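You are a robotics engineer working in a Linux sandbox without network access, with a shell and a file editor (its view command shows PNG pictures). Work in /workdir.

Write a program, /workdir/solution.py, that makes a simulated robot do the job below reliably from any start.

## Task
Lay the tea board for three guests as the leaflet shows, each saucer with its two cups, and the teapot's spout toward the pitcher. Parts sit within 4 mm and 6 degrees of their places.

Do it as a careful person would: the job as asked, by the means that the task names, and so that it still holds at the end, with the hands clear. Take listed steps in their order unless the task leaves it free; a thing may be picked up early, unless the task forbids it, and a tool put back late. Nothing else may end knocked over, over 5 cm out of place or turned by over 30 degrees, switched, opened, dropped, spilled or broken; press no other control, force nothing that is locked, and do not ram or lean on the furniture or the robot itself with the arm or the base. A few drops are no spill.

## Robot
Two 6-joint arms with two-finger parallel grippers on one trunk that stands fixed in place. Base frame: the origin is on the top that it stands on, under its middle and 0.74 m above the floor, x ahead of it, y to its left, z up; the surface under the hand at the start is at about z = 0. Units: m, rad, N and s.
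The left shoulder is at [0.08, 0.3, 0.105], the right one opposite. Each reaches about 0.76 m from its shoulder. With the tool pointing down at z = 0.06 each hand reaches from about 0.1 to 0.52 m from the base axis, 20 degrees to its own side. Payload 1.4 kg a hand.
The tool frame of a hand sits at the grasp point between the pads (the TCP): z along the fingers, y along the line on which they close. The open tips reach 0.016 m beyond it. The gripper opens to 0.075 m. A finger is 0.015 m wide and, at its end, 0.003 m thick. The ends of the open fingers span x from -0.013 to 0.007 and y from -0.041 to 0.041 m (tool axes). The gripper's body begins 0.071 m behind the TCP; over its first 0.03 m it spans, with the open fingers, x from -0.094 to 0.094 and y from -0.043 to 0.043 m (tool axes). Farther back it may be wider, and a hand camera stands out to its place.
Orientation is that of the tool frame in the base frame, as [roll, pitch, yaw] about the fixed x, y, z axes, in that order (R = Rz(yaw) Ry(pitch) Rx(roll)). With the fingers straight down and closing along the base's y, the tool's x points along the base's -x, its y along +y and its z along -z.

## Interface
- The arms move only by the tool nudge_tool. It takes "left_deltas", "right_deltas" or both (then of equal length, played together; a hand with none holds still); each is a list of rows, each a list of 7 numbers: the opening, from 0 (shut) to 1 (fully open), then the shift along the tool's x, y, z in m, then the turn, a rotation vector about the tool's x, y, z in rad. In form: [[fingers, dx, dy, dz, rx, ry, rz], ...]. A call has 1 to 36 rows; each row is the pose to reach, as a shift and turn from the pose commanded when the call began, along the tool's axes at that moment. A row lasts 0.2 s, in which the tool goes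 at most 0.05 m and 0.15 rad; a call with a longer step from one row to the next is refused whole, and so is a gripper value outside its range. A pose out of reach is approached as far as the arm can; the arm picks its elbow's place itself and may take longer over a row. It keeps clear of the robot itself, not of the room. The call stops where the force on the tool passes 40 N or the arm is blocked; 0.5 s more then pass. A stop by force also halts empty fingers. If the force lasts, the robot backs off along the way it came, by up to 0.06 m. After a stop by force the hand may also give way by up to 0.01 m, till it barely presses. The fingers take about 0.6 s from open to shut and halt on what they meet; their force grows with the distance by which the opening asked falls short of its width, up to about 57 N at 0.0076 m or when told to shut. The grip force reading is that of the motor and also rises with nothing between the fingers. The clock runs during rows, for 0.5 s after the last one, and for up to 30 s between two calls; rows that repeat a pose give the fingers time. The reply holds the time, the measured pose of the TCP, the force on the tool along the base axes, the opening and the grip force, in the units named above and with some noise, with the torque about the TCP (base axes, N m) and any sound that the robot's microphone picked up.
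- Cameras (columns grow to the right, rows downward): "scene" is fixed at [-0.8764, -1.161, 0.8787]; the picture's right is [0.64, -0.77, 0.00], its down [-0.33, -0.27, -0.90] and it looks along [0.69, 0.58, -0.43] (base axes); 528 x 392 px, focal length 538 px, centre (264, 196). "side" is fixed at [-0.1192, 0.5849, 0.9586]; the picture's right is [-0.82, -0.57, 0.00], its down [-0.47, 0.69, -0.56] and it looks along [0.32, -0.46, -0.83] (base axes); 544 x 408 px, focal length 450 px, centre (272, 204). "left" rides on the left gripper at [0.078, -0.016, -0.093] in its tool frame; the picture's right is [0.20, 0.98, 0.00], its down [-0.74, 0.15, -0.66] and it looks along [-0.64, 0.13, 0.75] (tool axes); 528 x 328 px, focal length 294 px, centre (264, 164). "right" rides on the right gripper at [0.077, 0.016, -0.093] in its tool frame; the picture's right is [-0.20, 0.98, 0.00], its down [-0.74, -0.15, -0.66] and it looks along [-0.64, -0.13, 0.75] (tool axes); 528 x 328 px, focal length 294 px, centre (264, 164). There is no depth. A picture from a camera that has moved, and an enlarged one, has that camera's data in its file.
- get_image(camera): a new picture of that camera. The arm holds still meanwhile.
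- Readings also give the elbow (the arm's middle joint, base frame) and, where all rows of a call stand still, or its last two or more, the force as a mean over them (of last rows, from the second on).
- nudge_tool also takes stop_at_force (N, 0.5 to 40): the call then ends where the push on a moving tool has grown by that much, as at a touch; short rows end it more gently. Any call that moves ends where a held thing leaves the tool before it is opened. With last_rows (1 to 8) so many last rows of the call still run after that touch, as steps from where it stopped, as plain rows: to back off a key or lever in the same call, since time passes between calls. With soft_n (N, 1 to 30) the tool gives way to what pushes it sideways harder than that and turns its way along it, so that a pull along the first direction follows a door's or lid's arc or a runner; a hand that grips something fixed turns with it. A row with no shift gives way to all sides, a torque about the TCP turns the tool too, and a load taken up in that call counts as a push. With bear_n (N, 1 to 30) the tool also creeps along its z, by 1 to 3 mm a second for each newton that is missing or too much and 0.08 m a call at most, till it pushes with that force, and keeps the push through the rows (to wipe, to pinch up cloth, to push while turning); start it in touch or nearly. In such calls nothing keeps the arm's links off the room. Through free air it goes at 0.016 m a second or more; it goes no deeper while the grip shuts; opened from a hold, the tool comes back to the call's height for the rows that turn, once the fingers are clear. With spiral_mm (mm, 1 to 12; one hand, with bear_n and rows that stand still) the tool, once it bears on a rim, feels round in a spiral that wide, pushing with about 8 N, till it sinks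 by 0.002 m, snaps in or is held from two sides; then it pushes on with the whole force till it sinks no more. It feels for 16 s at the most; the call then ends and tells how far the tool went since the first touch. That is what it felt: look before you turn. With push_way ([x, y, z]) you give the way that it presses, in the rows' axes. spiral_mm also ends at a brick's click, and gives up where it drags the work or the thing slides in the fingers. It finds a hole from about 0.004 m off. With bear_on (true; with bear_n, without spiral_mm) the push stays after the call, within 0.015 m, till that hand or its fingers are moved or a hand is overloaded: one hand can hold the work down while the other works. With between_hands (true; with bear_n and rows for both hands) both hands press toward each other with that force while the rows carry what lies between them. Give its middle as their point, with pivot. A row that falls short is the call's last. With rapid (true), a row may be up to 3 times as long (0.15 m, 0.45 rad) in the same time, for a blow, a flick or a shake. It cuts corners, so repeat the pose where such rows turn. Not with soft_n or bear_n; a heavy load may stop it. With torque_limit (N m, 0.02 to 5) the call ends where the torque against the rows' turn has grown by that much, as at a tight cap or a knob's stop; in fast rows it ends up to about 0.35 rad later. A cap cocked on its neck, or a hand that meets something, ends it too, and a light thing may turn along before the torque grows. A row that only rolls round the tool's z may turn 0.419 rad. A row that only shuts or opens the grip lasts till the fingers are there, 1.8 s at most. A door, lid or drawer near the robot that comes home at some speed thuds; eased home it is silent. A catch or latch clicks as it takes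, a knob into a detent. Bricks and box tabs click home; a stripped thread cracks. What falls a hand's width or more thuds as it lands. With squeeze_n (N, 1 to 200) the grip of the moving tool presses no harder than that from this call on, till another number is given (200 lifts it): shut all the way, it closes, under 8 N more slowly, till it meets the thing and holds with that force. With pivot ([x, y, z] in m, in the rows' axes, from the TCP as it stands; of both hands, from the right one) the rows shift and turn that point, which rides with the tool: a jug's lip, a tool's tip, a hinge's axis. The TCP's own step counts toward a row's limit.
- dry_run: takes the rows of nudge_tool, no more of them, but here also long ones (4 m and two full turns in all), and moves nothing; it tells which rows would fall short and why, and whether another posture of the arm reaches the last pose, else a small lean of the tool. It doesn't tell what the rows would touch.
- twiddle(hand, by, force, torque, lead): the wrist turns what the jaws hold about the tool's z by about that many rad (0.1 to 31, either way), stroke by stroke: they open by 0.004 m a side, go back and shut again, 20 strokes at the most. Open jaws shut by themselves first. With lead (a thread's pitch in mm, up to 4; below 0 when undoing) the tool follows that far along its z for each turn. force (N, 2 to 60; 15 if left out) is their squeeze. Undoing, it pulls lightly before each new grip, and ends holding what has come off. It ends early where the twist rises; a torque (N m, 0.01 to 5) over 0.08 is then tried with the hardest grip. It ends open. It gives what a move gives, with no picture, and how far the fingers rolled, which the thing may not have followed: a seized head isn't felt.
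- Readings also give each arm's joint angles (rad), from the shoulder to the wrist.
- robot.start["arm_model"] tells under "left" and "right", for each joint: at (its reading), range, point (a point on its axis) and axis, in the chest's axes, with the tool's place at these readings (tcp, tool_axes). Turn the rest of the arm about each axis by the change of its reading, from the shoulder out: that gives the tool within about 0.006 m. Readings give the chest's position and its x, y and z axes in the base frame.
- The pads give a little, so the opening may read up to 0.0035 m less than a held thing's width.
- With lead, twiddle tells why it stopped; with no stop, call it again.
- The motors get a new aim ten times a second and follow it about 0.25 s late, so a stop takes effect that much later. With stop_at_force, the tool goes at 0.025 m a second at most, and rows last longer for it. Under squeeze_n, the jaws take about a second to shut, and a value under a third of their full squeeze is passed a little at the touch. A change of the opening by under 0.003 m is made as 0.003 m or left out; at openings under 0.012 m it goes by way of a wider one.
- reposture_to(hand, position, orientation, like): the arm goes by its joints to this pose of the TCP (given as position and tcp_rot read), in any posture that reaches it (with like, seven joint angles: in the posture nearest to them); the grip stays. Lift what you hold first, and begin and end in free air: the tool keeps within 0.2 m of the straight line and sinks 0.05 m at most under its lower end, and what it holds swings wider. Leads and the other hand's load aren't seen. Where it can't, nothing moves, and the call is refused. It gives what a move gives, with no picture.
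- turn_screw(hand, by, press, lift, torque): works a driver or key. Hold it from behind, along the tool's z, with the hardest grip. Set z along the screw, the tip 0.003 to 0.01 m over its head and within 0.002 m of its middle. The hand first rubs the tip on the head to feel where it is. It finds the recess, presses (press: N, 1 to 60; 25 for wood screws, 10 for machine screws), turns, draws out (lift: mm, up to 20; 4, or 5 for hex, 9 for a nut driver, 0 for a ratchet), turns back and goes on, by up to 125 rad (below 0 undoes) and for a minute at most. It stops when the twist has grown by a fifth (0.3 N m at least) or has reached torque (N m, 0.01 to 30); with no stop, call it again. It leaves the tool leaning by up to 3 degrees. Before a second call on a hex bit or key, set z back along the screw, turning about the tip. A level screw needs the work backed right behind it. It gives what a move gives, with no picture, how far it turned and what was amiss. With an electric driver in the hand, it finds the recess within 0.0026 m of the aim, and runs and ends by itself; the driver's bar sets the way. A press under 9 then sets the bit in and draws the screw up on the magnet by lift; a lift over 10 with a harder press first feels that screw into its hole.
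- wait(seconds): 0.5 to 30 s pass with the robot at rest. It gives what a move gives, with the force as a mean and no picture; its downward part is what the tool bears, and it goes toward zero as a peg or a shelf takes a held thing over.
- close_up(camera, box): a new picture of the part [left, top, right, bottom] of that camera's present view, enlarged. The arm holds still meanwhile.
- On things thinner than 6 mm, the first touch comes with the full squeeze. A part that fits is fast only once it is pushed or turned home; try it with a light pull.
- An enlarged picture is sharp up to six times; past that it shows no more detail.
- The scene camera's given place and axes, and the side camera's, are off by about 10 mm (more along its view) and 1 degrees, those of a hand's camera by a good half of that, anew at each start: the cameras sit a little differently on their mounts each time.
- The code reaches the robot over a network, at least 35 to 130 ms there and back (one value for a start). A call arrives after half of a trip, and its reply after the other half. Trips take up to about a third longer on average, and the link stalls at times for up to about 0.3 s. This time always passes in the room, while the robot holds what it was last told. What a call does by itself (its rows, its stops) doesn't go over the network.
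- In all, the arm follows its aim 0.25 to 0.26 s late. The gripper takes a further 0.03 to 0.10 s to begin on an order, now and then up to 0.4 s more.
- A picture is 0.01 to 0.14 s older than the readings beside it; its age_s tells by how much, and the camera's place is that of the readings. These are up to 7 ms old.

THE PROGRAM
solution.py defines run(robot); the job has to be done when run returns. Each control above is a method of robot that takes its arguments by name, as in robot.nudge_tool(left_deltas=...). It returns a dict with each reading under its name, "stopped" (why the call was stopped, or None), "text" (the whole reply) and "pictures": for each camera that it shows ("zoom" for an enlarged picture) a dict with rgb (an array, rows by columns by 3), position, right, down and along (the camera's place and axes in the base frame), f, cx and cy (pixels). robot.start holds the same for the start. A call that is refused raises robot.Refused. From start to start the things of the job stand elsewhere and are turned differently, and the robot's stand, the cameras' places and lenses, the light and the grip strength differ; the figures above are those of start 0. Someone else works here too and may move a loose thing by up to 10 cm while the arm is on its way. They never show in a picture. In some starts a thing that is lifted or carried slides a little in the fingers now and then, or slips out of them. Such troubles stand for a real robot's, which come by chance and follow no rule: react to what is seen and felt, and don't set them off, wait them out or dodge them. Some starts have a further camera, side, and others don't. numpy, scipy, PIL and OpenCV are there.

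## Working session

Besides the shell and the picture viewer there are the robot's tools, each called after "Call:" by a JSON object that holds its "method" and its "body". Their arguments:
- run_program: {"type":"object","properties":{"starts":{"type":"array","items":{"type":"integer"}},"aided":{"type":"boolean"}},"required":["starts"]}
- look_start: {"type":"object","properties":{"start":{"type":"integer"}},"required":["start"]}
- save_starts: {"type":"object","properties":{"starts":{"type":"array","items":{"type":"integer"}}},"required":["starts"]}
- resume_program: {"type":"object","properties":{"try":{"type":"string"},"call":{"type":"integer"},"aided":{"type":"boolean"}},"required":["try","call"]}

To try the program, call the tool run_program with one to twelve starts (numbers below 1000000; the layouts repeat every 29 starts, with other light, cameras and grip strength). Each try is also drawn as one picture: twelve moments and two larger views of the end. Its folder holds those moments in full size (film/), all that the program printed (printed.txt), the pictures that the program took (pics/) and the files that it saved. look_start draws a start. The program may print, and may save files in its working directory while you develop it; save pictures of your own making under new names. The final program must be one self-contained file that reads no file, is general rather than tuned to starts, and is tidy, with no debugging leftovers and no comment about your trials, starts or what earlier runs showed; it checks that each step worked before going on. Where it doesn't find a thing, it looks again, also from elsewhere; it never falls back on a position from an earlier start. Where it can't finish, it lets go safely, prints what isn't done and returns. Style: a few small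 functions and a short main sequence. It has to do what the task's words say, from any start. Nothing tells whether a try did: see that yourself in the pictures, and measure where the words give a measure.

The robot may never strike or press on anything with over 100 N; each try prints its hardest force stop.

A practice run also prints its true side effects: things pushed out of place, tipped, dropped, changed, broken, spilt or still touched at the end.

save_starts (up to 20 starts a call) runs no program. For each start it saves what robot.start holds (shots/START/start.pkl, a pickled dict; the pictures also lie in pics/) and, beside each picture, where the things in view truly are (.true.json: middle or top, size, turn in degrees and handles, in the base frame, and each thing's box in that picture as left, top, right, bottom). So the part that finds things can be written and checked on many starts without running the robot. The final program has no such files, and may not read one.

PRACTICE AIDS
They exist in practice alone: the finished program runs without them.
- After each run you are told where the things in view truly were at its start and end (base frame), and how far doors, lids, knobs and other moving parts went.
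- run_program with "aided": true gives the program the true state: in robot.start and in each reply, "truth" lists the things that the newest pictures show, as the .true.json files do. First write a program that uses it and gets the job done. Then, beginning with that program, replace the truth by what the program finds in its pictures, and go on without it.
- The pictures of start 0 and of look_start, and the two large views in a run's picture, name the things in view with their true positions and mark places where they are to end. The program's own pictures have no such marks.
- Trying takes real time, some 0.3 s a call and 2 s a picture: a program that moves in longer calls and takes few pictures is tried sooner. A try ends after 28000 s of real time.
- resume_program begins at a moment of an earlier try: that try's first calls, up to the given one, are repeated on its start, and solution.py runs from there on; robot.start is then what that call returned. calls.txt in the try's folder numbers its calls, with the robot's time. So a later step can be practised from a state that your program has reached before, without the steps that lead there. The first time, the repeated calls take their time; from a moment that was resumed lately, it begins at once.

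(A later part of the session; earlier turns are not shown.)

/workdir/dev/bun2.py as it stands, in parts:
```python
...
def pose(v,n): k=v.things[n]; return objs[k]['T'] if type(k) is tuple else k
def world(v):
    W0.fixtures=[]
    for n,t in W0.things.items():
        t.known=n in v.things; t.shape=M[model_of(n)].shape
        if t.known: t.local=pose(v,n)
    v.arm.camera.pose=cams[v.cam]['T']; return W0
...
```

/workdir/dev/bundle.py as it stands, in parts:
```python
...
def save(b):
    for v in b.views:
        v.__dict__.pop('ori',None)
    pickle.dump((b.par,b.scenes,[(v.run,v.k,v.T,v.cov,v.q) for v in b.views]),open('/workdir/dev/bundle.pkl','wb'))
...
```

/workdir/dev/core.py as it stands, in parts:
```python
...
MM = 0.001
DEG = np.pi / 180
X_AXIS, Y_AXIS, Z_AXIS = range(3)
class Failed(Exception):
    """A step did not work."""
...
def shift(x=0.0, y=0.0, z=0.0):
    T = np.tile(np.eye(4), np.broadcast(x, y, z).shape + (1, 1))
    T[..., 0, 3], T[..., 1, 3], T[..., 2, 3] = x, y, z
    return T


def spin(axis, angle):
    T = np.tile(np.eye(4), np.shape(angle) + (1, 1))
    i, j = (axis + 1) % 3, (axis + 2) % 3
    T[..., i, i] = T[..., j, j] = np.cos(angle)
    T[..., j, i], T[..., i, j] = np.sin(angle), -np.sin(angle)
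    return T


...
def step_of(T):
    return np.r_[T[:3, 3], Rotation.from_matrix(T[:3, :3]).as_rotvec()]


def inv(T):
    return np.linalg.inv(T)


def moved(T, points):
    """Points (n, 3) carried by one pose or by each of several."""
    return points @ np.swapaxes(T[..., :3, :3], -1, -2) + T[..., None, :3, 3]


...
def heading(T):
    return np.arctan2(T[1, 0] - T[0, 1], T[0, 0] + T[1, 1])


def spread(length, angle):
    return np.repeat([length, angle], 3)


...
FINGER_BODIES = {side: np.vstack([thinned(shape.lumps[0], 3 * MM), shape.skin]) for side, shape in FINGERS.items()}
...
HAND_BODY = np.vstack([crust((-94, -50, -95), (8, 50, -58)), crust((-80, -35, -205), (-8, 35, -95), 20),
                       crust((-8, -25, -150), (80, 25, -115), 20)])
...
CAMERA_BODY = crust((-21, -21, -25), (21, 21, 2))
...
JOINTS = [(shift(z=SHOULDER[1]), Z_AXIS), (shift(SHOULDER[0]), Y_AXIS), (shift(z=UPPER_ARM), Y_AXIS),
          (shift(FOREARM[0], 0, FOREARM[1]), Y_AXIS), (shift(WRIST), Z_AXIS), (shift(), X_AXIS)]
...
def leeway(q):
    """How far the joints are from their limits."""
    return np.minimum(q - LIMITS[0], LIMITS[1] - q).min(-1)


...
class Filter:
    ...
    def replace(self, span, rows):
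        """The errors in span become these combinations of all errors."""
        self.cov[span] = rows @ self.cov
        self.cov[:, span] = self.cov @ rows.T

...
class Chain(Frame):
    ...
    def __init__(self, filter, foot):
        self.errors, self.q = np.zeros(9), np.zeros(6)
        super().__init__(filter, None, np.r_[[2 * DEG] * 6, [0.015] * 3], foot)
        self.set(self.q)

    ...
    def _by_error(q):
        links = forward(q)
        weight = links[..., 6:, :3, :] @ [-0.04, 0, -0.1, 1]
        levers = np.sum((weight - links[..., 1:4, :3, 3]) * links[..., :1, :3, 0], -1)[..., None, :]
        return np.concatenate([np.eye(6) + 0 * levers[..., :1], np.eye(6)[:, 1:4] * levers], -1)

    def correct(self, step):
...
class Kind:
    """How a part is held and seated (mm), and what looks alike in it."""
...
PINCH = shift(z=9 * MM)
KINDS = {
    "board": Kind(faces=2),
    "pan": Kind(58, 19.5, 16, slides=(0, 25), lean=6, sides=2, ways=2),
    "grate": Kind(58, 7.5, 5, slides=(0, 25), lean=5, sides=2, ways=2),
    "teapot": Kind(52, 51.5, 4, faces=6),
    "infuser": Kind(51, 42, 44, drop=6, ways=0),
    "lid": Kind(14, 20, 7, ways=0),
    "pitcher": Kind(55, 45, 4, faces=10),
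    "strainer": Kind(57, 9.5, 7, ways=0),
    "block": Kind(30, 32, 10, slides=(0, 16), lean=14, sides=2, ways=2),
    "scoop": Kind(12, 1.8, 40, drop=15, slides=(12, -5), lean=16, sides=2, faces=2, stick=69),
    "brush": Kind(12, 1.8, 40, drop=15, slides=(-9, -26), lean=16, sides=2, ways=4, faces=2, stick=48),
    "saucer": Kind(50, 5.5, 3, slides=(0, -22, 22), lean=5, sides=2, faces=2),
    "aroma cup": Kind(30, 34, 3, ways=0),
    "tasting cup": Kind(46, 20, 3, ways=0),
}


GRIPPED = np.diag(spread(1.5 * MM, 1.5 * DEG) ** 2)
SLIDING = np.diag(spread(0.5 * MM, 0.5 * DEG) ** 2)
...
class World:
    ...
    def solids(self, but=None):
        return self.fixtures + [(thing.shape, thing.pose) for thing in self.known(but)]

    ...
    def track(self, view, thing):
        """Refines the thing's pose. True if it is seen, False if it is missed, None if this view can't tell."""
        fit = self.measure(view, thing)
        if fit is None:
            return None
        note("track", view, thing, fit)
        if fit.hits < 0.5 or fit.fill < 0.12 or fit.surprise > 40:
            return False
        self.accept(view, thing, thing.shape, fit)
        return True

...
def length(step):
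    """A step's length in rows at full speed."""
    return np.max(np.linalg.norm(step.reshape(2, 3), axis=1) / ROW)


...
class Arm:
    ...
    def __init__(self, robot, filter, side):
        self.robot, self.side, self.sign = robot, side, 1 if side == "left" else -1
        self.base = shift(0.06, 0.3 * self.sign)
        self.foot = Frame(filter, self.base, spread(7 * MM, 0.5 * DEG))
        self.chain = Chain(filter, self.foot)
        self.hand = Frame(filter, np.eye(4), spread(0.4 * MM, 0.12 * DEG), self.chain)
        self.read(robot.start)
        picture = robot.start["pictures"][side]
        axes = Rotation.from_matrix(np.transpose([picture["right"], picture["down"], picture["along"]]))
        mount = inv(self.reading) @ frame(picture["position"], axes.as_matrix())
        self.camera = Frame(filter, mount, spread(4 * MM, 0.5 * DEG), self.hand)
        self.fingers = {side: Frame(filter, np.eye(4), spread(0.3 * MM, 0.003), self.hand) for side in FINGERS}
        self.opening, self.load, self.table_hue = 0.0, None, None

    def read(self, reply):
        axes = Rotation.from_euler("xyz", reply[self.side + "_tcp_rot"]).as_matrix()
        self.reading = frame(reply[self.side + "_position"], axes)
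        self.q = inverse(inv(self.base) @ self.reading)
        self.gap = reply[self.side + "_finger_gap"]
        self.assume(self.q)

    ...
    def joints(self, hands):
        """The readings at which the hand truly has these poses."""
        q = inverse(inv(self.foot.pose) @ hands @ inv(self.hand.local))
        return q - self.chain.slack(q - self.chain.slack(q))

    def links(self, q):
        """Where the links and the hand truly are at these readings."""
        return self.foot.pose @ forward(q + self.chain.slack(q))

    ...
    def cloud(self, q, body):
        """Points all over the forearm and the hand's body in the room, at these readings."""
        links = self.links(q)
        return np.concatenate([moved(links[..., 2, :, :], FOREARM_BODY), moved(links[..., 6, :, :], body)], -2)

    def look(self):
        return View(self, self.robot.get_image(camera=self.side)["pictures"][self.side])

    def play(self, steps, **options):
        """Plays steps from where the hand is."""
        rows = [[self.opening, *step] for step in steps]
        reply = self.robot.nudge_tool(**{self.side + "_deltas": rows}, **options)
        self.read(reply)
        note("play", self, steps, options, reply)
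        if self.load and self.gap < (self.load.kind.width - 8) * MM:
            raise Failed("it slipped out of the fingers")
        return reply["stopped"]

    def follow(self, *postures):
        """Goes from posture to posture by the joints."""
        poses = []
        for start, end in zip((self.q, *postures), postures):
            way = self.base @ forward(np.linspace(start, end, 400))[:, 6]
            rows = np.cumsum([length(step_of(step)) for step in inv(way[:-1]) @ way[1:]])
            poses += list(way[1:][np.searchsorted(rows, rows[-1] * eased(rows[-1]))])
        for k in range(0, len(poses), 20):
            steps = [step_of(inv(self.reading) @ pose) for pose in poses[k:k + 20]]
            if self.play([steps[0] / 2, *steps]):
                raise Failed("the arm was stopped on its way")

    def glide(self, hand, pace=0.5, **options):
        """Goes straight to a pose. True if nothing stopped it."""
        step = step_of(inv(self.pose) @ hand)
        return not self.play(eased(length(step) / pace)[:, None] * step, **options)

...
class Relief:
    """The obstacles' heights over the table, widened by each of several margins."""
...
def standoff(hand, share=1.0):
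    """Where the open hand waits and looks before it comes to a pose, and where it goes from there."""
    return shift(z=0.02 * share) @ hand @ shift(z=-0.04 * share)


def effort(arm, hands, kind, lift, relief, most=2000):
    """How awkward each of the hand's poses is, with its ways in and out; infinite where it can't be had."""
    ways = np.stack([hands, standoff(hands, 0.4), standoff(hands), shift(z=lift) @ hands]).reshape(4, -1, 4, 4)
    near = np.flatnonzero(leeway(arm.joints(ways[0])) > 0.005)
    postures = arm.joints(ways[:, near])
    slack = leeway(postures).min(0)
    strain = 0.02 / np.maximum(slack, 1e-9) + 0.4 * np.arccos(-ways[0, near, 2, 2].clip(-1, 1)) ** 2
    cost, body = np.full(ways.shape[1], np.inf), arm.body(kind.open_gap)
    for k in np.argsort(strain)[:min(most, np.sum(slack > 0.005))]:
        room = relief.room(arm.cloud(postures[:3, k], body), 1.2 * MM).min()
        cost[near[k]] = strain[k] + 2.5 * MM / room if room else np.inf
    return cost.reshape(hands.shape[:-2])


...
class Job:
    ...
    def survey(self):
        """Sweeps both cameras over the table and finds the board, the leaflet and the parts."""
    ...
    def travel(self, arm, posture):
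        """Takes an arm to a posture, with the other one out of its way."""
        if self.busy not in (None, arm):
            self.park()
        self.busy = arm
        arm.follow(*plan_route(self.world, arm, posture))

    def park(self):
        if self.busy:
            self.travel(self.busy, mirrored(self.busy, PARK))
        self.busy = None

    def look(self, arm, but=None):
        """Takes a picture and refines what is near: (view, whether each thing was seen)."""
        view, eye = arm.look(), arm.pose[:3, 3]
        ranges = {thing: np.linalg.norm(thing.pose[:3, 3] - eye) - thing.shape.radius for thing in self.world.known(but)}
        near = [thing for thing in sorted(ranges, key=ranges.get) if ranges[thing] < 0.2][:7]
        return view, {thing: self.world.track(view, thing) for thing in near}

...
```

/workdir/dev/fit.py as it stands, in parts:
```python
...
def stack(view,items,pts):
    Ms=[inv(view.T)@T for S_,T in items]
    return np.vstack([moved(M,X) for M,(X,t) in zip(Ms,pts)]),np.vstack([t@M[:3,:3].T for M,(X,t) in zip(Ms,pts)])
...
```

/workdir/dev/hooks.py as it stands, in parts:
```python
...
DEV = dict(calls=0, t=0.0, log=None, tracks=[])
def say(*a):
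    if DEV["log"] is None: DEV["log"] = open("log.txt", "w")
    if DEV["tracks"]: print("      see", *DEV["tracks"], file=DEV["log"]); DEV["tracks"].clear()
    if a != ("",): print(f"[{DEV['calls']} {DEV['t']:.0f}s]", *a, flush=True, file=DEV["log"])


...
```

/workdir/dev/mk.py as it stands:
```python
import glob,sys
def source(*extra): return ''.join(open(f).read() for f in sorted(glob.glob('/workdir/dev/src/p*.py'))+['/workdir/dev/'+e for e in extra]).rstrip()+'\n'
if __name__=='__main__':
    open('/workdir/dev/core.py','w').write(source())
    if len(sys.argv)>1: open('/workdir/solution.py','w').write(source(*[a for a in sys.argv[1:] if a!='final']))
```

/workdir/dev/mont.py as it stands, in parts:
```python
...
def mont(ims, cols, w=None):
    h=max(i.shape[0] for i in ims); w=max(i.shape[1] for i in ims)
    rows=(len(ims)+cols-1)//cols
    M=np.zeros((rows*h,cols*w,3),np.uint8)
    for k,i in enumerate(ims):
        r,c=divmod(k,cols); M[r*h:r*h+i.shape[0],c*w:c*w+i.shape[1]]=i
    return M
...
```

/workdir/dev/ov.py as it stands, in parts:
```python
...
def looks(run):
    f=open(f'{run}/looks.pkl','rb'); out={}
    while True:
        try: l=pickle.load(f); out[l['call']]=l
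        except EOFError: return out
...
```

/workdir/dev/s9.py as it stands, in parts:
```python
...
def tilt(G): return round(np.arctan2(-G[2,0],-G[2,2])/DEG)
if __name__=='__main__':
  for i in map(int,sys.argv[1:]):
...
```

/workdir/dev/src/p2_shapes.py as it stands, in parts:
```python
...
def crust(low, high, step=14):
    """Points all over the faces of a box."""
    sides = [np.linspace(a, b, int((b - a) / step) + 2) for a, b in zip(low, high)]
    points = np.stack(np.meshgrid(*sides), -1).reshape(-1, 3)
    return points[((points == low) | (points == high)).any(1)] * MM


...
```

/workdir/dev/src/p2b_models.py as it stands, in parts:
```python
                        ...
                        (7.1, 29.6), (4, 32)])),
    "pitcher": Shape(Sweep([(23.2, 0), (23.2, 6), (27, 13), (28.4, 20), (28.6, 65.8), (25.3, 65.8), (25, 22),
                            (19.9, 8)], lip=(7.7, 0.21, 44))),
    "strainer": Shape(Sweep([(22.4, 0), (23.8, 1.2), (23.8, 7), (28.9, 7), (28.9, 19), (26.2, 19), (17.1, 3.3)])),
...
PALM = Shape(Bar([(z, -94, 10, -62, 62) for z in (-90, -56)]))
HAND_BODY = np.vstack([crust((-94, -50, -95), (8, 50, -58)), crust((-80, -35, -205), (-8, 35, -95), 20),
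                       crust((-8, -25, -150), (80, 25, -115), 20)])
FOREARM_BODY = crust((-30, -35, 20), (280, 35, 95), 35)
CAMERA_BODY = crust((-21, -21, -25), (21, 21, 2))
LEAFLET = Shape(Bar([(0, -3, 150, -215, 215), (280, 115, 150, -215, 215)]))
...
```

View /workdir/dev/a.png

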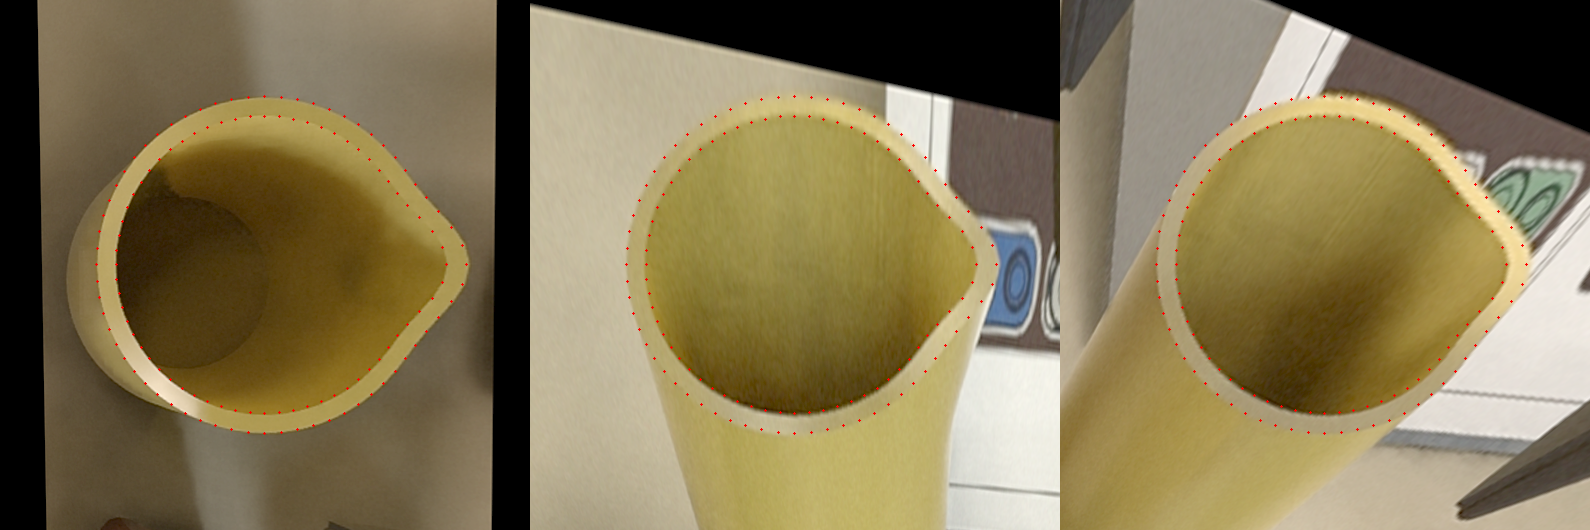

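```bash
cd /workdir/dev; export OMP_NUM_THREADS=1 OPENBLAS_NUM_THREADS=1
cat > ed.py <<'E'
def sub(f,*pairs):
    p='/workdir/dev/'+(f if '/' in f or f.endswith('.py') else [x for x in __import__('glob').glob('/workdir/dev/src/'+f+'_*.py')][0][13:]); s=open(p).read()
    for a,b in zip(pairs[::2],pairs[1::2]):
        assert s.count(a)==1,(s.count(a),a); s=s.replace(a,b)
    open(p,'w').write(s)
def between(f,a,b,new):
    p=__import__('glob').glob('/workdir/dev/src/'+f+'_*.py')[0]; s=open(p).read(); i=s.index(a); j=s.index(b,i) if b else len(s); open(p,'w').write(s[:i]+new+s[j:])
E
python - <<'E'
from ed import *
sub('p2b','''[(23.2, 0), (23.2, 6), (27, 13), (28.4, 20), (28.6, 65.8), (25.3, 65.8), (25, 22),
                            (19.9, 8)], lip=(7.7, 0.21, 44)''','''[(23.1, 0), (23.1, 6.1), (26.9, 13), (28.4, 20), (28.6, 65.8), (25.2, 65.8), (25, 22),
                            (19.6, 8.5)], lip=(5.8, 0.31, 45)''')
sub('p5','np.zeros(9), np.zeros(6)','np.zeros(10), np.zeros(6)','[0.015] * 3]','0.015, 0.015, 0.04, 0.04]',
'''        levers = np.sum((weight - links[..., 1:4, :3, 3]) * links[..., :1, :3, 0], -1)[..., None, :]
        return np.concatenate([np.eye(6) + 0 * levers[..., :1], np.eye(6)[:, 1:4] * levers], -1)
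''','''        axes = links[..., [1, 2, 3, 4], :, :] @ np.eye(4)[[axis for _, axis in JOINTS[1:5]], :, None]
        levers = np.cross(weight - links[..., 1:5, :3, 3], axes[..., :3, 0])[..., None, :, 2]
        return np.concatenate([np.eye(6) + 0 * levers[..., :1], np.eye(6)[:, 1:5] * levers], -1)
''')
sub('p7','spread(0.4 * MM, 0.12 * DEG)','spread(0.5 * MM, 0.15 * DEG)')
sub('p6','if fit.hits < 0.5 or fit.fill < 0.12 or fit.surprise > 40:','if fit.hits < 0.5 or fit.surprise > 40:')
E
python mk.py; (python s1.py $(seq 0 14) > o1.txt 2>&1 & python s1.py $(seq 15 28) > o2.txt 2>&1; wait); cat o1.txt o2.txt | grep -v '^ *$' | sed 's/fingers.*//' ; sed -n 60,100p /workdir/runs/018_start1/calls.txt | cut -c1-100
```

```text
0 34 s 1.2 [] [] 
1 34 s 1.1 [] [] 
2 35 s 0.6 [] [] 
3 34 s 0.9 [] [] 
    strainer:0.56/0.48/0.00
4 34 s 1.0 [] [] 
5 33 s 1.4 [] [] 
    strainer:0.40/0.00/0.00
6 41 s 1.0 [] [] 
7 37 s 0.9 [] [] 
    strainer:0.40/0.09/0.00
8 30 s 1.1 [] [] 
9 24 s 1.1 [] [] 
10 23 s 0.9 [] [] 
11 22 s 0.7 [] ['pitcher'] 
12 19 s 0.8 [] [] 
13 20 s 0.9 [] [] 
14 27 s 1.0 [] [] 
15 36 s 1.2 [] [] 
16 35 s 1.3 ['pitcher:5mm,0deg'] [] 
17 34 s 1.2 [] [] 
18 35 s 1.2 [] [] 
19 34 s 1.0 [] [] 
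20 36 s 1.1 [] [] 
    strainer:0.35/0.00/0.00
21 35 s 0.7 ['pitcher:5mm,0deg'] [] 
    strainer:0.40/0.00/0.00
22 38 s 1.0 [] [] 
23 30 s 1.0 [] [] 
24 24 s 0.9 [] [] 
25 25 s 0.9 [] [] 
    board:0.78/0.60/0.00
26 23 s 0.9 [] [] 
27 21 s 1.1 [] [] 
28 20 s 0.7 [] [] 
60 112.0 s nudge_tool
61 112.8 s nudge_tool
62 113.9 s nudge_tool
63 115.0 s nudge_tool
64 115.1 s get_image
65 116.4 s nudge_tool
66 117.8 s nudge_tool
67 117.8 s get_image
68 121.9 s nudge_tool
69 121.9 s get_image
70 123.5 s nudge_tool
71 123.6 s get_image
72 125.2 s nudge_tool
73 127.3 s nudge_tool
74 128.3 s nudge_tool
75 133.1 s nudge_tool
76 136.8 s nudge_tool
77 136.9 s get_image
78 138.1 s nudge_tool
79 138.1 s get_image
80 139.2 s nudge_tool
81 139.2 s get_image
82 140.1 s nudge_tool
83 140.9 s nudge_tool
84 141.8 s nudge_tool
85 143.0 s nudge_tool
86 143.0 s get_image
87 144.3 s nudge_tool
88 145.6 s nudge_tool
89 145.7 s get_image
90 147.5 s nudge_tool
91 147.5 s get_image
92 148.9 s nudge_tool
93 148.9 s get_image
94 150.7 s nudge_tool
95 152.8 s nudge_tool
96 153.8 s nudge_tool
97 154.9 s nudge_tool
98 154.9 s get_image
99 156.1 s nudge_tool
100 156.1 s get_image
```

```bash
cd /workdir/dev; export OMP_NUM_THREADS=1 OPENBLAS_NUM_THREADS=1
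python - <<'E'
from ed import *
between('p6','KINDS = {','GRIPPED =','''KINDS = {
    "board": Kind(faces=2),
    "pan": Kind(58, 19.5, 17, slides=(0, 25), lean=6, sides=2, ways=2),
    "grate": Kind(58, 7.5, 6, slides=(0, 25), lean=5, sides=2, ways=2),
    "teapot": Kind(52, 51.5, 4.5, faces=6),
    "infuser": Kind(52, 39.5, 38, ways=0),
    "lid": Kind(14, 20, 7, ways=0),
    "pitcher": Kind(57, 52, 5, faces=10),
    "strainer": Kind(58, 9, 7, ways=0),
    "block": Kind(30, 35, 11, slides=(0, 16), lean=14, sides=2, ways=2),
    "scoop": Kind(12, 1.8, 40, drop=15, slides=(12, -5), lean=16, sides=2, faces=2, stick=69),
    "brush": Kind(12, 1.8, 40, drop=15, slides=(-9, -26), lean=16, sides=2, ways=4, faces=2, stick=48),
    "saucer": Kind(50, 6, 4.5, slides=(0, -22, 22), lean=5, sides=2, faces=2),
    "aroma cup": Kind(31, 37, 5, ways=0),
    "tasting cup": Kind(46, 20, 5, ways=0),
}
''')
sub('p8','hand @ shift(z=-0.04 * share)','hand @ shift(0.015 * share, 0, -0.04 * share)')
E
python mk.py; (python s9.py $(seq 0 14) > o1.txt 2>&1 & python s9.py $(seq 15 28) > o2.txt 2>&1; wait); cat o1.txt o2.txt
```

```text
0 9 s pitcher>r2.2/40,40 scoop>l3.7/45,45 scoop:r2.2/-25,65 brush>r3.2/0,0 !white saucer(here 0.6 there inf r=0.46) blue saucer>l1.8/5,5
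1 9 s scoop>r3.3/-5,-5 !green saucer(here 0.6 there inf r=0.29) white saucer>r2.9/0,0 blue saucer>l1.8/-5,-5
2 8 s scoop:l1.9/-30,60 brush>l3.5/-5,-5 blue saucer>l2.2/20,20
3 8 s grate>r1.8/15,15 scoop>l3.0/10,10 brush>l2.9/5,5 !white saucer(here inf there 0.2 r=0.45)
4 8 s pitcher>l2.3/45,45 block:l2.1/35,35 scoop>l3.4/10,10 brush>l3.2/10,10 green saucer>l2.1/0,0 white saucer>l2.4/10,10 !blue aroma cup(here inf there 0.2 r=0.72)
5 7 s block>r2.0/5,5 scoop>l2.8/-10,-10 brush>r3.1/25,25 brush:l2.0/-20,70 !white saucer(here inf there 0.3 r=0.62) blue saucer>l2.3/5,5 blue saucer:r2.1/-10,-10
6 7 s pitcher:r2.2/55,55 scoop>r3.1/20,20 scoop:r2.1/-30,60 brush:r1.9/-25,65 green saucer>l2.2/15,15 green saucer:r1.9/-10,-10 white saucer>l1.9/10,10
7 6 s !strainer(here inf there 0.2 r=0.63) scoop>l3.1/35,35 scoop:l2.2/-30,60 brush>r3.1/20,20
8 6 s scoop:l2.2/-20,70 brush:r2.5/-15,75 !green saucer(here 0.5 there inf r=0.31) white saucer>l2.4/-5,-5 blue saucer>l1.8/10,10
9 6 s lid>r2.1/10,10 scoop:l2.1/-30,60 brush>l3.2/10,10 white saucer>l2.0/10,10
10 7 s scoop>l3.1/0,0 brush>l3.0/-10,-10 !green saucer(here inf there 0.7 r=0.67) white saucer:l1.8/-25,-25 blue saucer>l1.9/10,10
11 8 s scoop:r3.3/-15,75 brush:r2.0/-20,70 green saucer:r2.6/-20,-20 white saucer>l2.4/35,35
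12 8 s scoop:r2.2/-20,70 brush:r2.0/-20,70 green saucer>r2.1/15,15 white saucer>l2.2/20,20
13 9 s block>r1.9/15,15 scoop:l2.2/-25,65 brush>l3.1/20,20
14 8 s scoop>r3.6/-15,-15 scoop:r1.9/-25,65 brush:r1.8/-30,60 !green saucer(here 0.6 there inf r=0.32)
15 8 s block>r2.6/0,0 scoop:l2.2/-30,60 brush>l3.1/-20,-20 brush:l1.8/-35,55 white saucer>l1.9/5,5 !blue saucer(here 0.7 there inf r=0.12)
16 8 s block>r2.5/-20,-20 scoop:l1.9/-30,60 brush:r2.3/-20,70 !white saucer(here 0.5 there inf r=0.23) blue saucer>l1.8/0,0
17 9 s scoop>r3.3/5,5 scoop:r1.8/-25,65 brush:r2.1/-30,60 green saucer>r2.2/15,15 white saucer>l2.0/10,10 blue saucer>r2.4/40,40
18 9 s grate>r2.1/10,10 pitcher>r2.4/45,45 block:r2.1/55,55 scoop:l1.8/-25,65 brush:r1.9/40,-50 white saucer>l2.0/0,0 blue saucer>l2.6/5,5 blue saucer:r2.2/-10,-10
19 7 s teapot>r2.1/15,15 scoop:l1.9/-30,60 brush>r3.1/25,25 brush:l2.0/-25,65 white saucer:l2.2/-5,-5
20 6 s scoop:l2.1/-30,60 brush>l3.3/25,25 !blue saucer(here 1.0 there inf r=0.57)
21 6 s scoop:l1.9/-25,65 brush>l2.9/-5,-5 green saucer:l2.3/-25,-25 white saucer:l1.9/-30,-30
22 6 s !strainer(here inf there 0.2 r=0.66) scoop>r3.2/-15,-15 scoop:r2.2/-25,65 brush:r2.1/-30,60 green saucer>r2.5/10,10 white saucer:r1.9/-25,-25 blue saucer>r2.2/5,5
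23 6 s scoop>l3.1/-5,-5 brush>l3.5/-10,-10 white tasting cup>l2.4/50,50
24 6 s scoop:l2.1/-30,60 brush>l2.9/15,15 !green saucer(here 0.6 there 0.7 r=0.38) white saucer>l2.3/5,5
25 7 s scoop>r3.4/5,5 !green saucer(here 0.6 there inf r=0.16) white saucer>l3.0/10,10 white saucer:r2.0/-35,-35 blue saucer>r2.2/10,10
26 9 s block>r1.9/10,10 scoop>l3.1/-10,-10 scoop:l1.9/-20,70 brush>l3.3/30,30 brush:l2.0/-20,70 blue saucer:l2.8/-5,-5
27 9 s block>r2.1/5,5 blue saucer>l1.9/10,10
28 10 s teapot>r2.0/15,15 scoop:l2.0/-25,65 brush>r3.2/40,40 brush:l1.8/-25,65 white saucer>l2.1/10,10 !blue saucer(here 0.6 there inf r=0.20)
```

```bash
cd /workdir/dev; export OMP_NUM_THREADS=1 OPENBLAS_NUM_THREADS=1
python - <<'E'
from ed import *
between('p7','        for k in range(0, len(poses), 20):','    def glide','''        for k in range(0, len(poses), 30):
            if self.play([step_of(inv(self.reading) @ pose) for pose in poses[k:k + 30]]):
                raise Failed("the arm was stopped on its way")

''')
sub('p7','''        rows = [[self.opening, *step] for step in steps]
''','''        lead = np.linspace(0, steps[0], int(length(steps[0])) + 2)[1:-1]
        rows = [[self.opening, *step] for step in (*lead, *steps)]
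''')
E
cat > probe_env.py <<'E'


def plain_run(robot):
    job = Job(robot); job.survey(); relief = Relief(job.world.solids())
    cases = [(50, 0), (60, 0), (70, 0), (85, 0), (65, 30), (65, -30), (65, 60), (65, -60), (70, 90), (70, -90), (85, 90)]
    for tilt, roll in cases:
        options = []
        for arm in job.arms:
            body = arm.body(0.0)
            for az in np.arange(-100, 101, 4):
                for r in np.arange(0.45, 0.72, 0.02):
                    H = arm.base @ spin(Z_AXIS, az * DEG) @ shift(r) @ spin(Y_AXIS, np.pi - tilt * DEG) @ spin(Z_AXIS, roll * DEG)
                    H = shift(z=-moved(H, body)[:, 2].min()) @ H; P = moved(H, body); low = P[P[:, 2] < 0.05]
                    q = arm.joints(np.stack([shift(z=z) @ H for z in (-0.03, 0.03)]))
                    if leeway(q).min() > 0.03 and np.abs(low[:, 1]).max() < 0.6 and 0.0 < low[:, 0].min() and low[:, 0].max() < 0.66:
                        options.append((-relief.room(arm.cloud(q[0], body).clip([-9, -9, 0.001], 9), 0) + 0.002 * (arm is not job.busy), arm, H))
        if not options: say("none", tilt, roll); continue
        room, arm, H = min(options, key=lambda o: o[0]); arm.opening = 0.0
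        try: job.travel(arm, arm.joints(shift(z=0.025) @ H))
        except Failed as e: say("failed", e); continue
        job.look(arm); arm.glide(shift(z=0.012) @ H); job.look(arm); trace = []
        for z in np.arange(0.008, -0.032, -0.004):
            goal = shift(z=z) @ H; arm.glide(goal); P = moved(arm.pose, arm.body(0.0)); f = DEV["last"][arm.side + "_ft_force"][2]
            trace.append((z * 1e3, P[:, 2].min() * 1e3, f))
            if f - trace[0][2] > 12: break
        k = P[:, 2].argmin(); say("ENV", arm.side, tilt, roll, "room", room, "at", H[:3, 3] * 1e3, "lowest", arm.body(0.0)[k] * 1e3, "tip z", moved(arm.pose, np.array([[0, 0, 0.014]]))[0, 2] * 1e3, "\n", np.array(trace).T)
        if (tilt, roll) == (70, 0): job.robot.get_image(camera="scene")
        arm.glide(shift(z=0.04) @ H)
    job.park()
E
python mk.py hooks.py probe_env.py
```

```text
(no output)
```

Call:
{"method": "run_program", "body": {"starts": [0], "aided": true}}

```text
start 0: the program ran to its end; ended at 306 s after 201 calls; force stops 0; side effects: none; picture: runs/020_start0/film.png
truly, at the start (base frame, m): drip pan middle [0.109, -0.139, 0.015], turned -58.0 degrees; bamboo grate middle [0.347, -0.286, 0.009], turned -87.0 degrees; clay teapot middle [0.453, -0.303, 0.031], turned -87.0 degrees; teapot infuser middle [0.221, -0.316, 0.024], turned -46.0 degrees; clay lid middle [0.455, -0.476, 0.016], turned 39.0 degrees; sharing pitcher middle [0.631, -0.267, 0.033], turned 41.0 degrees; copper strainer middle [0.569, -0.358, 0.01], turned -78.0 degrees; tool block middle [0.226, -0.484, 0.025], turned -129.0 degrees; bamboo scoop middle [0.541, 0.027, 0.006], turned -14.0 degrees; pot brush middle [0.541, -0.134, 0.006], turned -160.0 degrees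; green oblong saucer middle [0.193, 0.207, 0.008], turned -120.0 degrees; green tasting cup middle [0.611, 0.285, 0.015], turned 112.0 degrees; green aroma cup middle [0.387, 0.404, 0.025], turned -120.0 degrees; white oblong saucer middle [0.518, 0.293, 0.008], turned 106.0 degrees; white tasting cup middle [0.369, 0.326, 0.015], turned 76.0 degrees; white aroma cup middle [0.624, 0.404, 0.025], turned 13.0 degrees
truly, at the end (base frame, m): drip pan middle [0.109, -0.139, 0.015], turned -58.0 degrees; bamboo grate middle [0.347, -0.286, 0.009], turned -87.0 degrees; clay teapot middle [0.453, -0.303, 0.031], turned -87.0 degrees; teapot infuser middle [0.221, -0.316, 0.024], turned -46.0 degrees; clay lid middle [0.455, -0.476, 0.016], turned 39.0 degrees; sharing pitcher middle [0.631, -0.267, 0.033], turned 41.0 degrees; copper strainer middle [0.569, -0.358, 0.01], turned -78.0 degrees; tool block middle [0.226, -0.484, 0.025], turned -129.0 degrees; bamboo scoop middle [0.541, 0.027, 0.006], turned -14.0 degrees; pot brush middle [0.541, -0.134, 0.006], turned -160.0 degrees; green oblong saucer middle [0.193, 0.207, 0.008], turned -120.0 degrees; green tasting cup middle [0.611, 0.285, 0.015], turned 112.0 degrees; green aroma cup middle [0.387, 0.404, 0.025], turned -120.0 degrees; white oblong saucer middle [0.518, 0.293, 0.008], turned 106.0 degrees; white tasting cup middle [0.369, 0.326, 0.015], turned 76.0 degrees; white aroma cup middle [0.624, 0.404, 0.025], turned 13.0 degrees
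```

```bash
cd /workdir/runs/020_start0; grep -v "see \|s\] $" log.txt | cut -c1-200
```

```text
[51 101s] ENV left 50 0 room -0.018000000000000002 at [563.3 567.6  20.9] lowest [111.2  -2.3 -99.9] tip z 5.032103042099308 
 [[  8.    4.    0.   -4.   -8.  -12.  -16. ]
 [  7.5   2.6  -0.3  -3.   -4.9  -9.2 -11.3]
 [  0.6   2.    1.5   2.6   6.7  10.7  17.4]]
[64 119s] ENV left 60 0 room -0.02 at [ 199.1 -128.    46.3] lowest [ 111.6   -2.5 -100.1] tip z 25.49711765407286 
 [[  8.    4.    0.   -4.   -8.  -12.  -16. ]
 [  7.8   3.5  -0.2  -4.4  -8.9 -12.6 -13.8]
 [  1.5   2.6   1.7   1.9   1.1   0.8  15.2]]
[76 132s] ENV left 70 0 room -0.02 at [ 138.1 -143.2   70.6] lowest [ 111.5   -2.5 -100. ] tip z 52.33786782314802 
 [[  8.    4.    0.   -4.   -8.  -12.  -16. ]
 [  7.5   3.8  -0.   -3.9  -7.9 -11.8 -12.9]
 [  1.1   1.1   1.3   1.4   1.7   1.9  26.1]]
[90 145s] ENV left 85 0 room -0.02 at [ 199.1 -128.   102.4] lowest [ 111.5   -2.5 -100. ] tip z 94.33560647241296 
 [[  8.    4.    0.   -4.   -8.  -12.  -16.  -20. ]
 [  7.4   4.1  -0.8  -4.   -8.  -10.7 -11.4 -12.2]
 [  2.3   1.8   2.1   1.4   2.    2.3  11.7  22.7]]
[103 158s] ENV left 65 30 room -0.02 at [ 199.1 -128.    57.9] lowest [ 102.7  -43.6 -100.3] tip z 34.5931941236897 
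 [[  8.    4.    0.   -4.   -8.  -12.  -16.  -20. ]
 [  7.4   3.2  -0.9  -3.3  -7.4 -11.8 -15.2 -17.7]
 [  1.1   1.1   1.5   0.    2.5   2.7   1.1  14.1]]
[117 174s] ENV left 65 -30 room -0.02 at [ 228.6 -117.2   44.2] lowest [ 111.7   -2.5 -100.2] tip z 21.304748685665615 
 [[  8.    4.    0.   -4.   -8.  -12.  -16.  -20.  -24. ]
 [  8.    4.2   0.6  -2.8  -9.2 -12.2 -16.  -16.9 -17.8]
 [  3.5   2.5   1.7   3.2   2.    1.7   0.8   8.5  19.3]]
[132 193s] ENV left 65 60 room -0.02 at [475.5 559.7  38.3] lowest [ 102.9  -43.6 -100.6] tip z 12.948891013155672 
 [[  8.    4.    0.   -4.   -8.  -12.  -16.  -20.  -24.  -28. ]
 [  8.2   4.1   0.2  -4.9  -6.4 -11.6 -17.1 -17.9 -18.6 -19.8]
 [  1.8   1.5   1.7   1.3   2.1   1.6   1.8   4.8   9.2  18.7]]
[148 216s] ENV right 65 -60 room -0.018000000000000002 at [ 599. -540.   46.] lowest [110.1  45.7 -94.3] tip z 15.995644367344346 
 [[  8.    4.    0.   -4.   -8.  -12.  -16.  -20.  -24.  -28. ]
 [  8.6   4.1   0.3  -3.9  -7.6 -14.6 -16.3 -19.4 -23.5 -24.5]
 [  1.5   1.4   1.3   1.2   1.2   1.1   2.1   1.7   1.8   6.7]]
[163 236s] ENV right 70 90 room -0.0075 at [168.9 136.6  27.1] lowest [-94. -50. -58.] tip z 13.626607083946228 
 [[  8.    4.    0.   -4.   -8.  -12.  -16.  -20.  -24. ]
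 [  8.5   4.   -1.   -3.7  -7.9 -11.3 -12.5 -13.4 -14. ]
 [  0.    2.7   2.7   1.7   1.6   0.1   2.1   9.5  12.5]]
[181 266s] ENV left 70 -90 room -0.018000000000000002 at [562.5 523.7  27.1] lowest [-94.  50. -58.] tip z 12.66218749490991 
 [[  8.    4.    0.   -4.   -8.  -12.  -16.  -20.  -24.  -28. ]
 [  8.8   3.3   0.1  -4.2  -8.7 -11.5 -12.2 -13.7 -14.6 -16.7]
 [  1.6   1.9   1.5   1.4   1.1   1.5   4.2   5.8  11.4  22. ]]
[198 295s] ENV right 85 90 room -0.0005 at [113.3 207.2  44.8] lowest [-94. -50. -58.] tip z 37.29976345409185 
 [[  8.    4.    0.   -4.   -8.  -12.  -16.  -20.  -24. ]
 [  7.4   5.6  -0.6  -4.   -8.6  -8.9  -9.1 -10.7 -12.1]
 [  1.4   2.2   1.6   2.8   2.4   2.8   5.4   9.2  15.7]]
[201 306s] END real 368 cpu 47
```

```bash
cd /workdir/dev; export OMP_NUM_THREADS=1 OPENBLAS_NUM_THREADS=1
python - <<'E'
from ed import *
sub('p2b','crust((-21, -21, -25), (21, 21, 2))','crust((-14, -11, -25), (14, 11, 2), 8)','crust((-94, -50, -95), (8, 50, -58))','crust((-94, -45, -101), (8, 45, -68))',
 'crust((-8, -25, -150), (80, 25, -115), 20)','crust((-8, -22, -150), (80, 22, -115), 20)')
sub('p8','body), 1.2 * MM)','body), 0.5 * MM)')
sub('p6','Kind(50, 6, 4.5','Kind(50, 6.5, 4.5')
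E
python mk.py; python - <<'E'
from s9 import *
L=__import__('ov').looks('/workdir/runs/020_start0'); mount={l['side']:l['mount'] for l in L.values()}
old=lambda s:np.vstack([*FINGER_BODIES.values(),crust((-94,-50,-95),(8,50,-58)),moved(mount[s],crust((-21,-21,-25),(21,21,2)))])
new=lambda s:np.vstack([*FINGER_BODIES.values(),HAND_BODY,moved(mount[s],CAMERA_BODY)])
for s,t,r,z in[('left',50,0,-4),('left',60,0,-12.6),('left',70,0,-11.8),('left',85,0,-10.5),('left',65,30,-16),('left',65,-30,-16),('left',65,60,-17),('right',65,-60,-23.5),('right',70,90,-12.5),('left',70,-90,-11.7),('right',85,90,-8.8)]:
    H=spin(1,np.pi-t*DEG)@spin(2,r*DEG); P=moved(H,new(s))[:,2]; print(t,r,round((P.min()-moved(H,old(s))[:,2].min())*1e3+z,1),new(s)[P.argmin()]*1e3)
E
(python s9.py $(seq 0 14) > o1.txt 2>&1 & python s9.py $(seq 15 28) > o2.txt 2>&1; wait); cat o1.txt o2.txt
```

```text
50 0 3.5 [ 6.  -2.6 13.9]
60 0 -1.6 [ 102.71   -7.68 -106.86]
70 0 -1.2 [ 102.71   -7.68 -106.86]
85 0 -1.1 [ 102.71   -7.68 -106.86]
65 30 -4.8 [  96.82  -35.05 -107.08]
65 -30 -3.9 [ 102.71   -7.68 -106.86]
65 60 -4.9 [  96.82  -35.05 -107.08]
65 -60 -11.5 [ 104.8    37.43 -101.91]
70 90 -4.4 [  8. -45. -68.]
70 -90 -3.6 [  8.  45. -68.]
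85 90 -2.9 [-81.25 -45.   -68.  ]
0 6 s pitcher>r2.2/40,40 scoop>r3.3/35,35 scoop:r2.2/-20,70 brush>r3.2/0,0
1 6 s scoop>l3.2/25,25 white saucer>r2.4/5,5
2 6 s scoop:l1.9/-30,60 brush>r3.5/35,35 brush:r2.4/-10,80
3 6 s grate>r1.8/15,15 scoop:l2.7/-10,80 brush>l2.8/0,0 !white saucer(here inf there 0.2 r=0.45)
4 5 s pitcher>l2.3/45,45 block:l2.1/35,35 scoop:l3.0/-10,80 brush:l2.7/-15,75 !blue aroma cup(here inf there 0.2 r=0.72)
5 6 s block>r2.0/5,5 scoop:l2.0/-15,75 brush:r3.1/-10,80 !white saucer(here inf there 0.2 r=0.62)
6 5 s pitcher:r2.0/55,55 scoop:l2.0/-35,55
7 6 s !strainer(here inf there 0.2 r=0.63) scoop>l3.0/35,35 scoop:l2.2/-35,55 brush>r3.0/20,20
8 6 s scoop:l1.8/-25,65 brush:r2.0/-20,70 green saucer>l1.7/5,5 blue saucer>l1.9/5,5
9 5 s scoop:l2.1/-30,60 brush>l3.2/10,10
10 6 s scoop:l2.5/-20,70 brush>l3.0/-10,-10 green saucer>l3.4/50,50
11 5 s scoop:r2.7/-10,80 brush:r1.9/-20,70
12 6 s scoop:r2.2/-20,70 brush:r2.0/-20,70 white saucer>l2.0/30,30
13 6 s block>r1.9/15,15 brush>l3.1/20,20
14 6 s scoop>r3.6/-15,-15 scoop:r1.8/-30,60
15 7 s block>r2.6/0,0 scoop:l2.2/-30,60 brush>l3.0/-20,-20 brush:l1.8/-40,50 blue saucer>r2.0/30,30
16 6 s block>r2.4/-15,-15 scoop:l1.9/-35,55 brush:r2.2/-20,70 white saucer>l1.7/0,0
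17 5 s scoop:r2.2/-20,70
18 7 s grate>r2.0/10,10 pitcher>r2.4/45,45 block:r2.1/55,55 brush:r1.9/40,-50 white saucer>l1.8/10,10 blue saucer:l2.2/5,5
19 6 s teapot>r2.1/15,15 scoop:l1.9/-30,60 brush>r3.4/25,25 brush:r2.5/-10,80 white saucer:l2.3/-5,-5
20 6 s scoop:l2.1/-30,60 brush:r2.7/-10,80 blue saucer>l2.4/-25,-25
21 5 s scoop:l1.8/-30,60 brush:l3.0/-10,80 white saucer:l1.9/-30,-30
22 5 s scoop>r3.2/-15,-15 scoop:r2.2/-20,70 brush:r2.0/-40,50
23 5 s scoop:l2.3/-20,70 brush>l3.5/-10,-10 white tasting cup:l2.2/50,50
24 6 s scoop:l2.1/-35,55 brush>l2.9/15,15
25 6 s scoop>r3.4/5,5 white saucer>l1.9/-5,-5
26 6 s block>r1.9/10,10 scoop:l2.0/-15,75 brush>l3.2/30,30 brush:l2.0/-20,70
27 6 s block>r2.1/5,5 blue saucer>l1.7/5,5
28 7 s teapot>r2.0/15,15 scoop:l1.9/-30,60 brush>r3.2/25,25 brush:r2.4/-10,80
```

```bash
cd /workdir/dev; export OMP_NUM_THREADS=1 OPENBLAS_NUM_THREADS=1
cat > top.py <<'E'
from s9 import *
def top(W,focus=None,clouds=(),label=''):
    S=520; im=np.full((int(.85*S),int(1.4*S),3),235,'u1'); px=lambda P:np.c_[(.7-P[:,1])*S,(.8-P[:,0])*S].astype(np.int32)
    for sh,T in W.solids():
        for l in sh.lumps: P=moved(T,l); c=int(200-min(P[:,2].max(),.15)*1100); cv2.fillConvexPoly(im,cv2.convexHull(px(P)),(255,0,0) if focus is not None and sh is focus.shape and np.allclose(T,focus.pose) else (c,c,c))
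    for P in clouds:
        for p,z in zip(px(P),P[:,2]): cv2.circle(im,tuple(p.tolist()),1,(0,int(np.clip(z*1500,0,255)),255),-1)
    cv2.putText(im,label,(5,20),0,.6,(0,0,0),2); return im
def upto(i,name):
    W,arms=world(i)
    for t in list(W.things.values())[1:]:
        if t.name==name: return W,arms,t
        t.local,t.known=t.target,True
if __name__=='__main__':
    ims=[]
    for a in sys.argv[1:]:
        i,n=a.split(':'); W,arms,t=upto(int(i),n.replace('_',' ')); ims.append(top(W,t,label=a)); print(a,t.pose[:2,3],heading(t.pose)/DEG)
    Image.fromarray(mont(ims,2)).save('a.png')
E
python top.py 3:white_saucer 4:blue_aroma_cup 5:white_saucer 7:strainer 10:green_saucer 22:strainer
```

```text
3:white_saucer [0.44 0.54] 76.18247339948658
4:blue_aroma_cup [0.6  0.78] 0.24912781642166992
5:white_saucer [0.66 0.47] 70.34618461010784
7:strainer [ 0.66 -0.47] -0.2725702656811737
10:green_saucer [0.61 0.67] 71.34277995606745
22:strainer [ 0.67 -0.53] 0.11827241214198293
```

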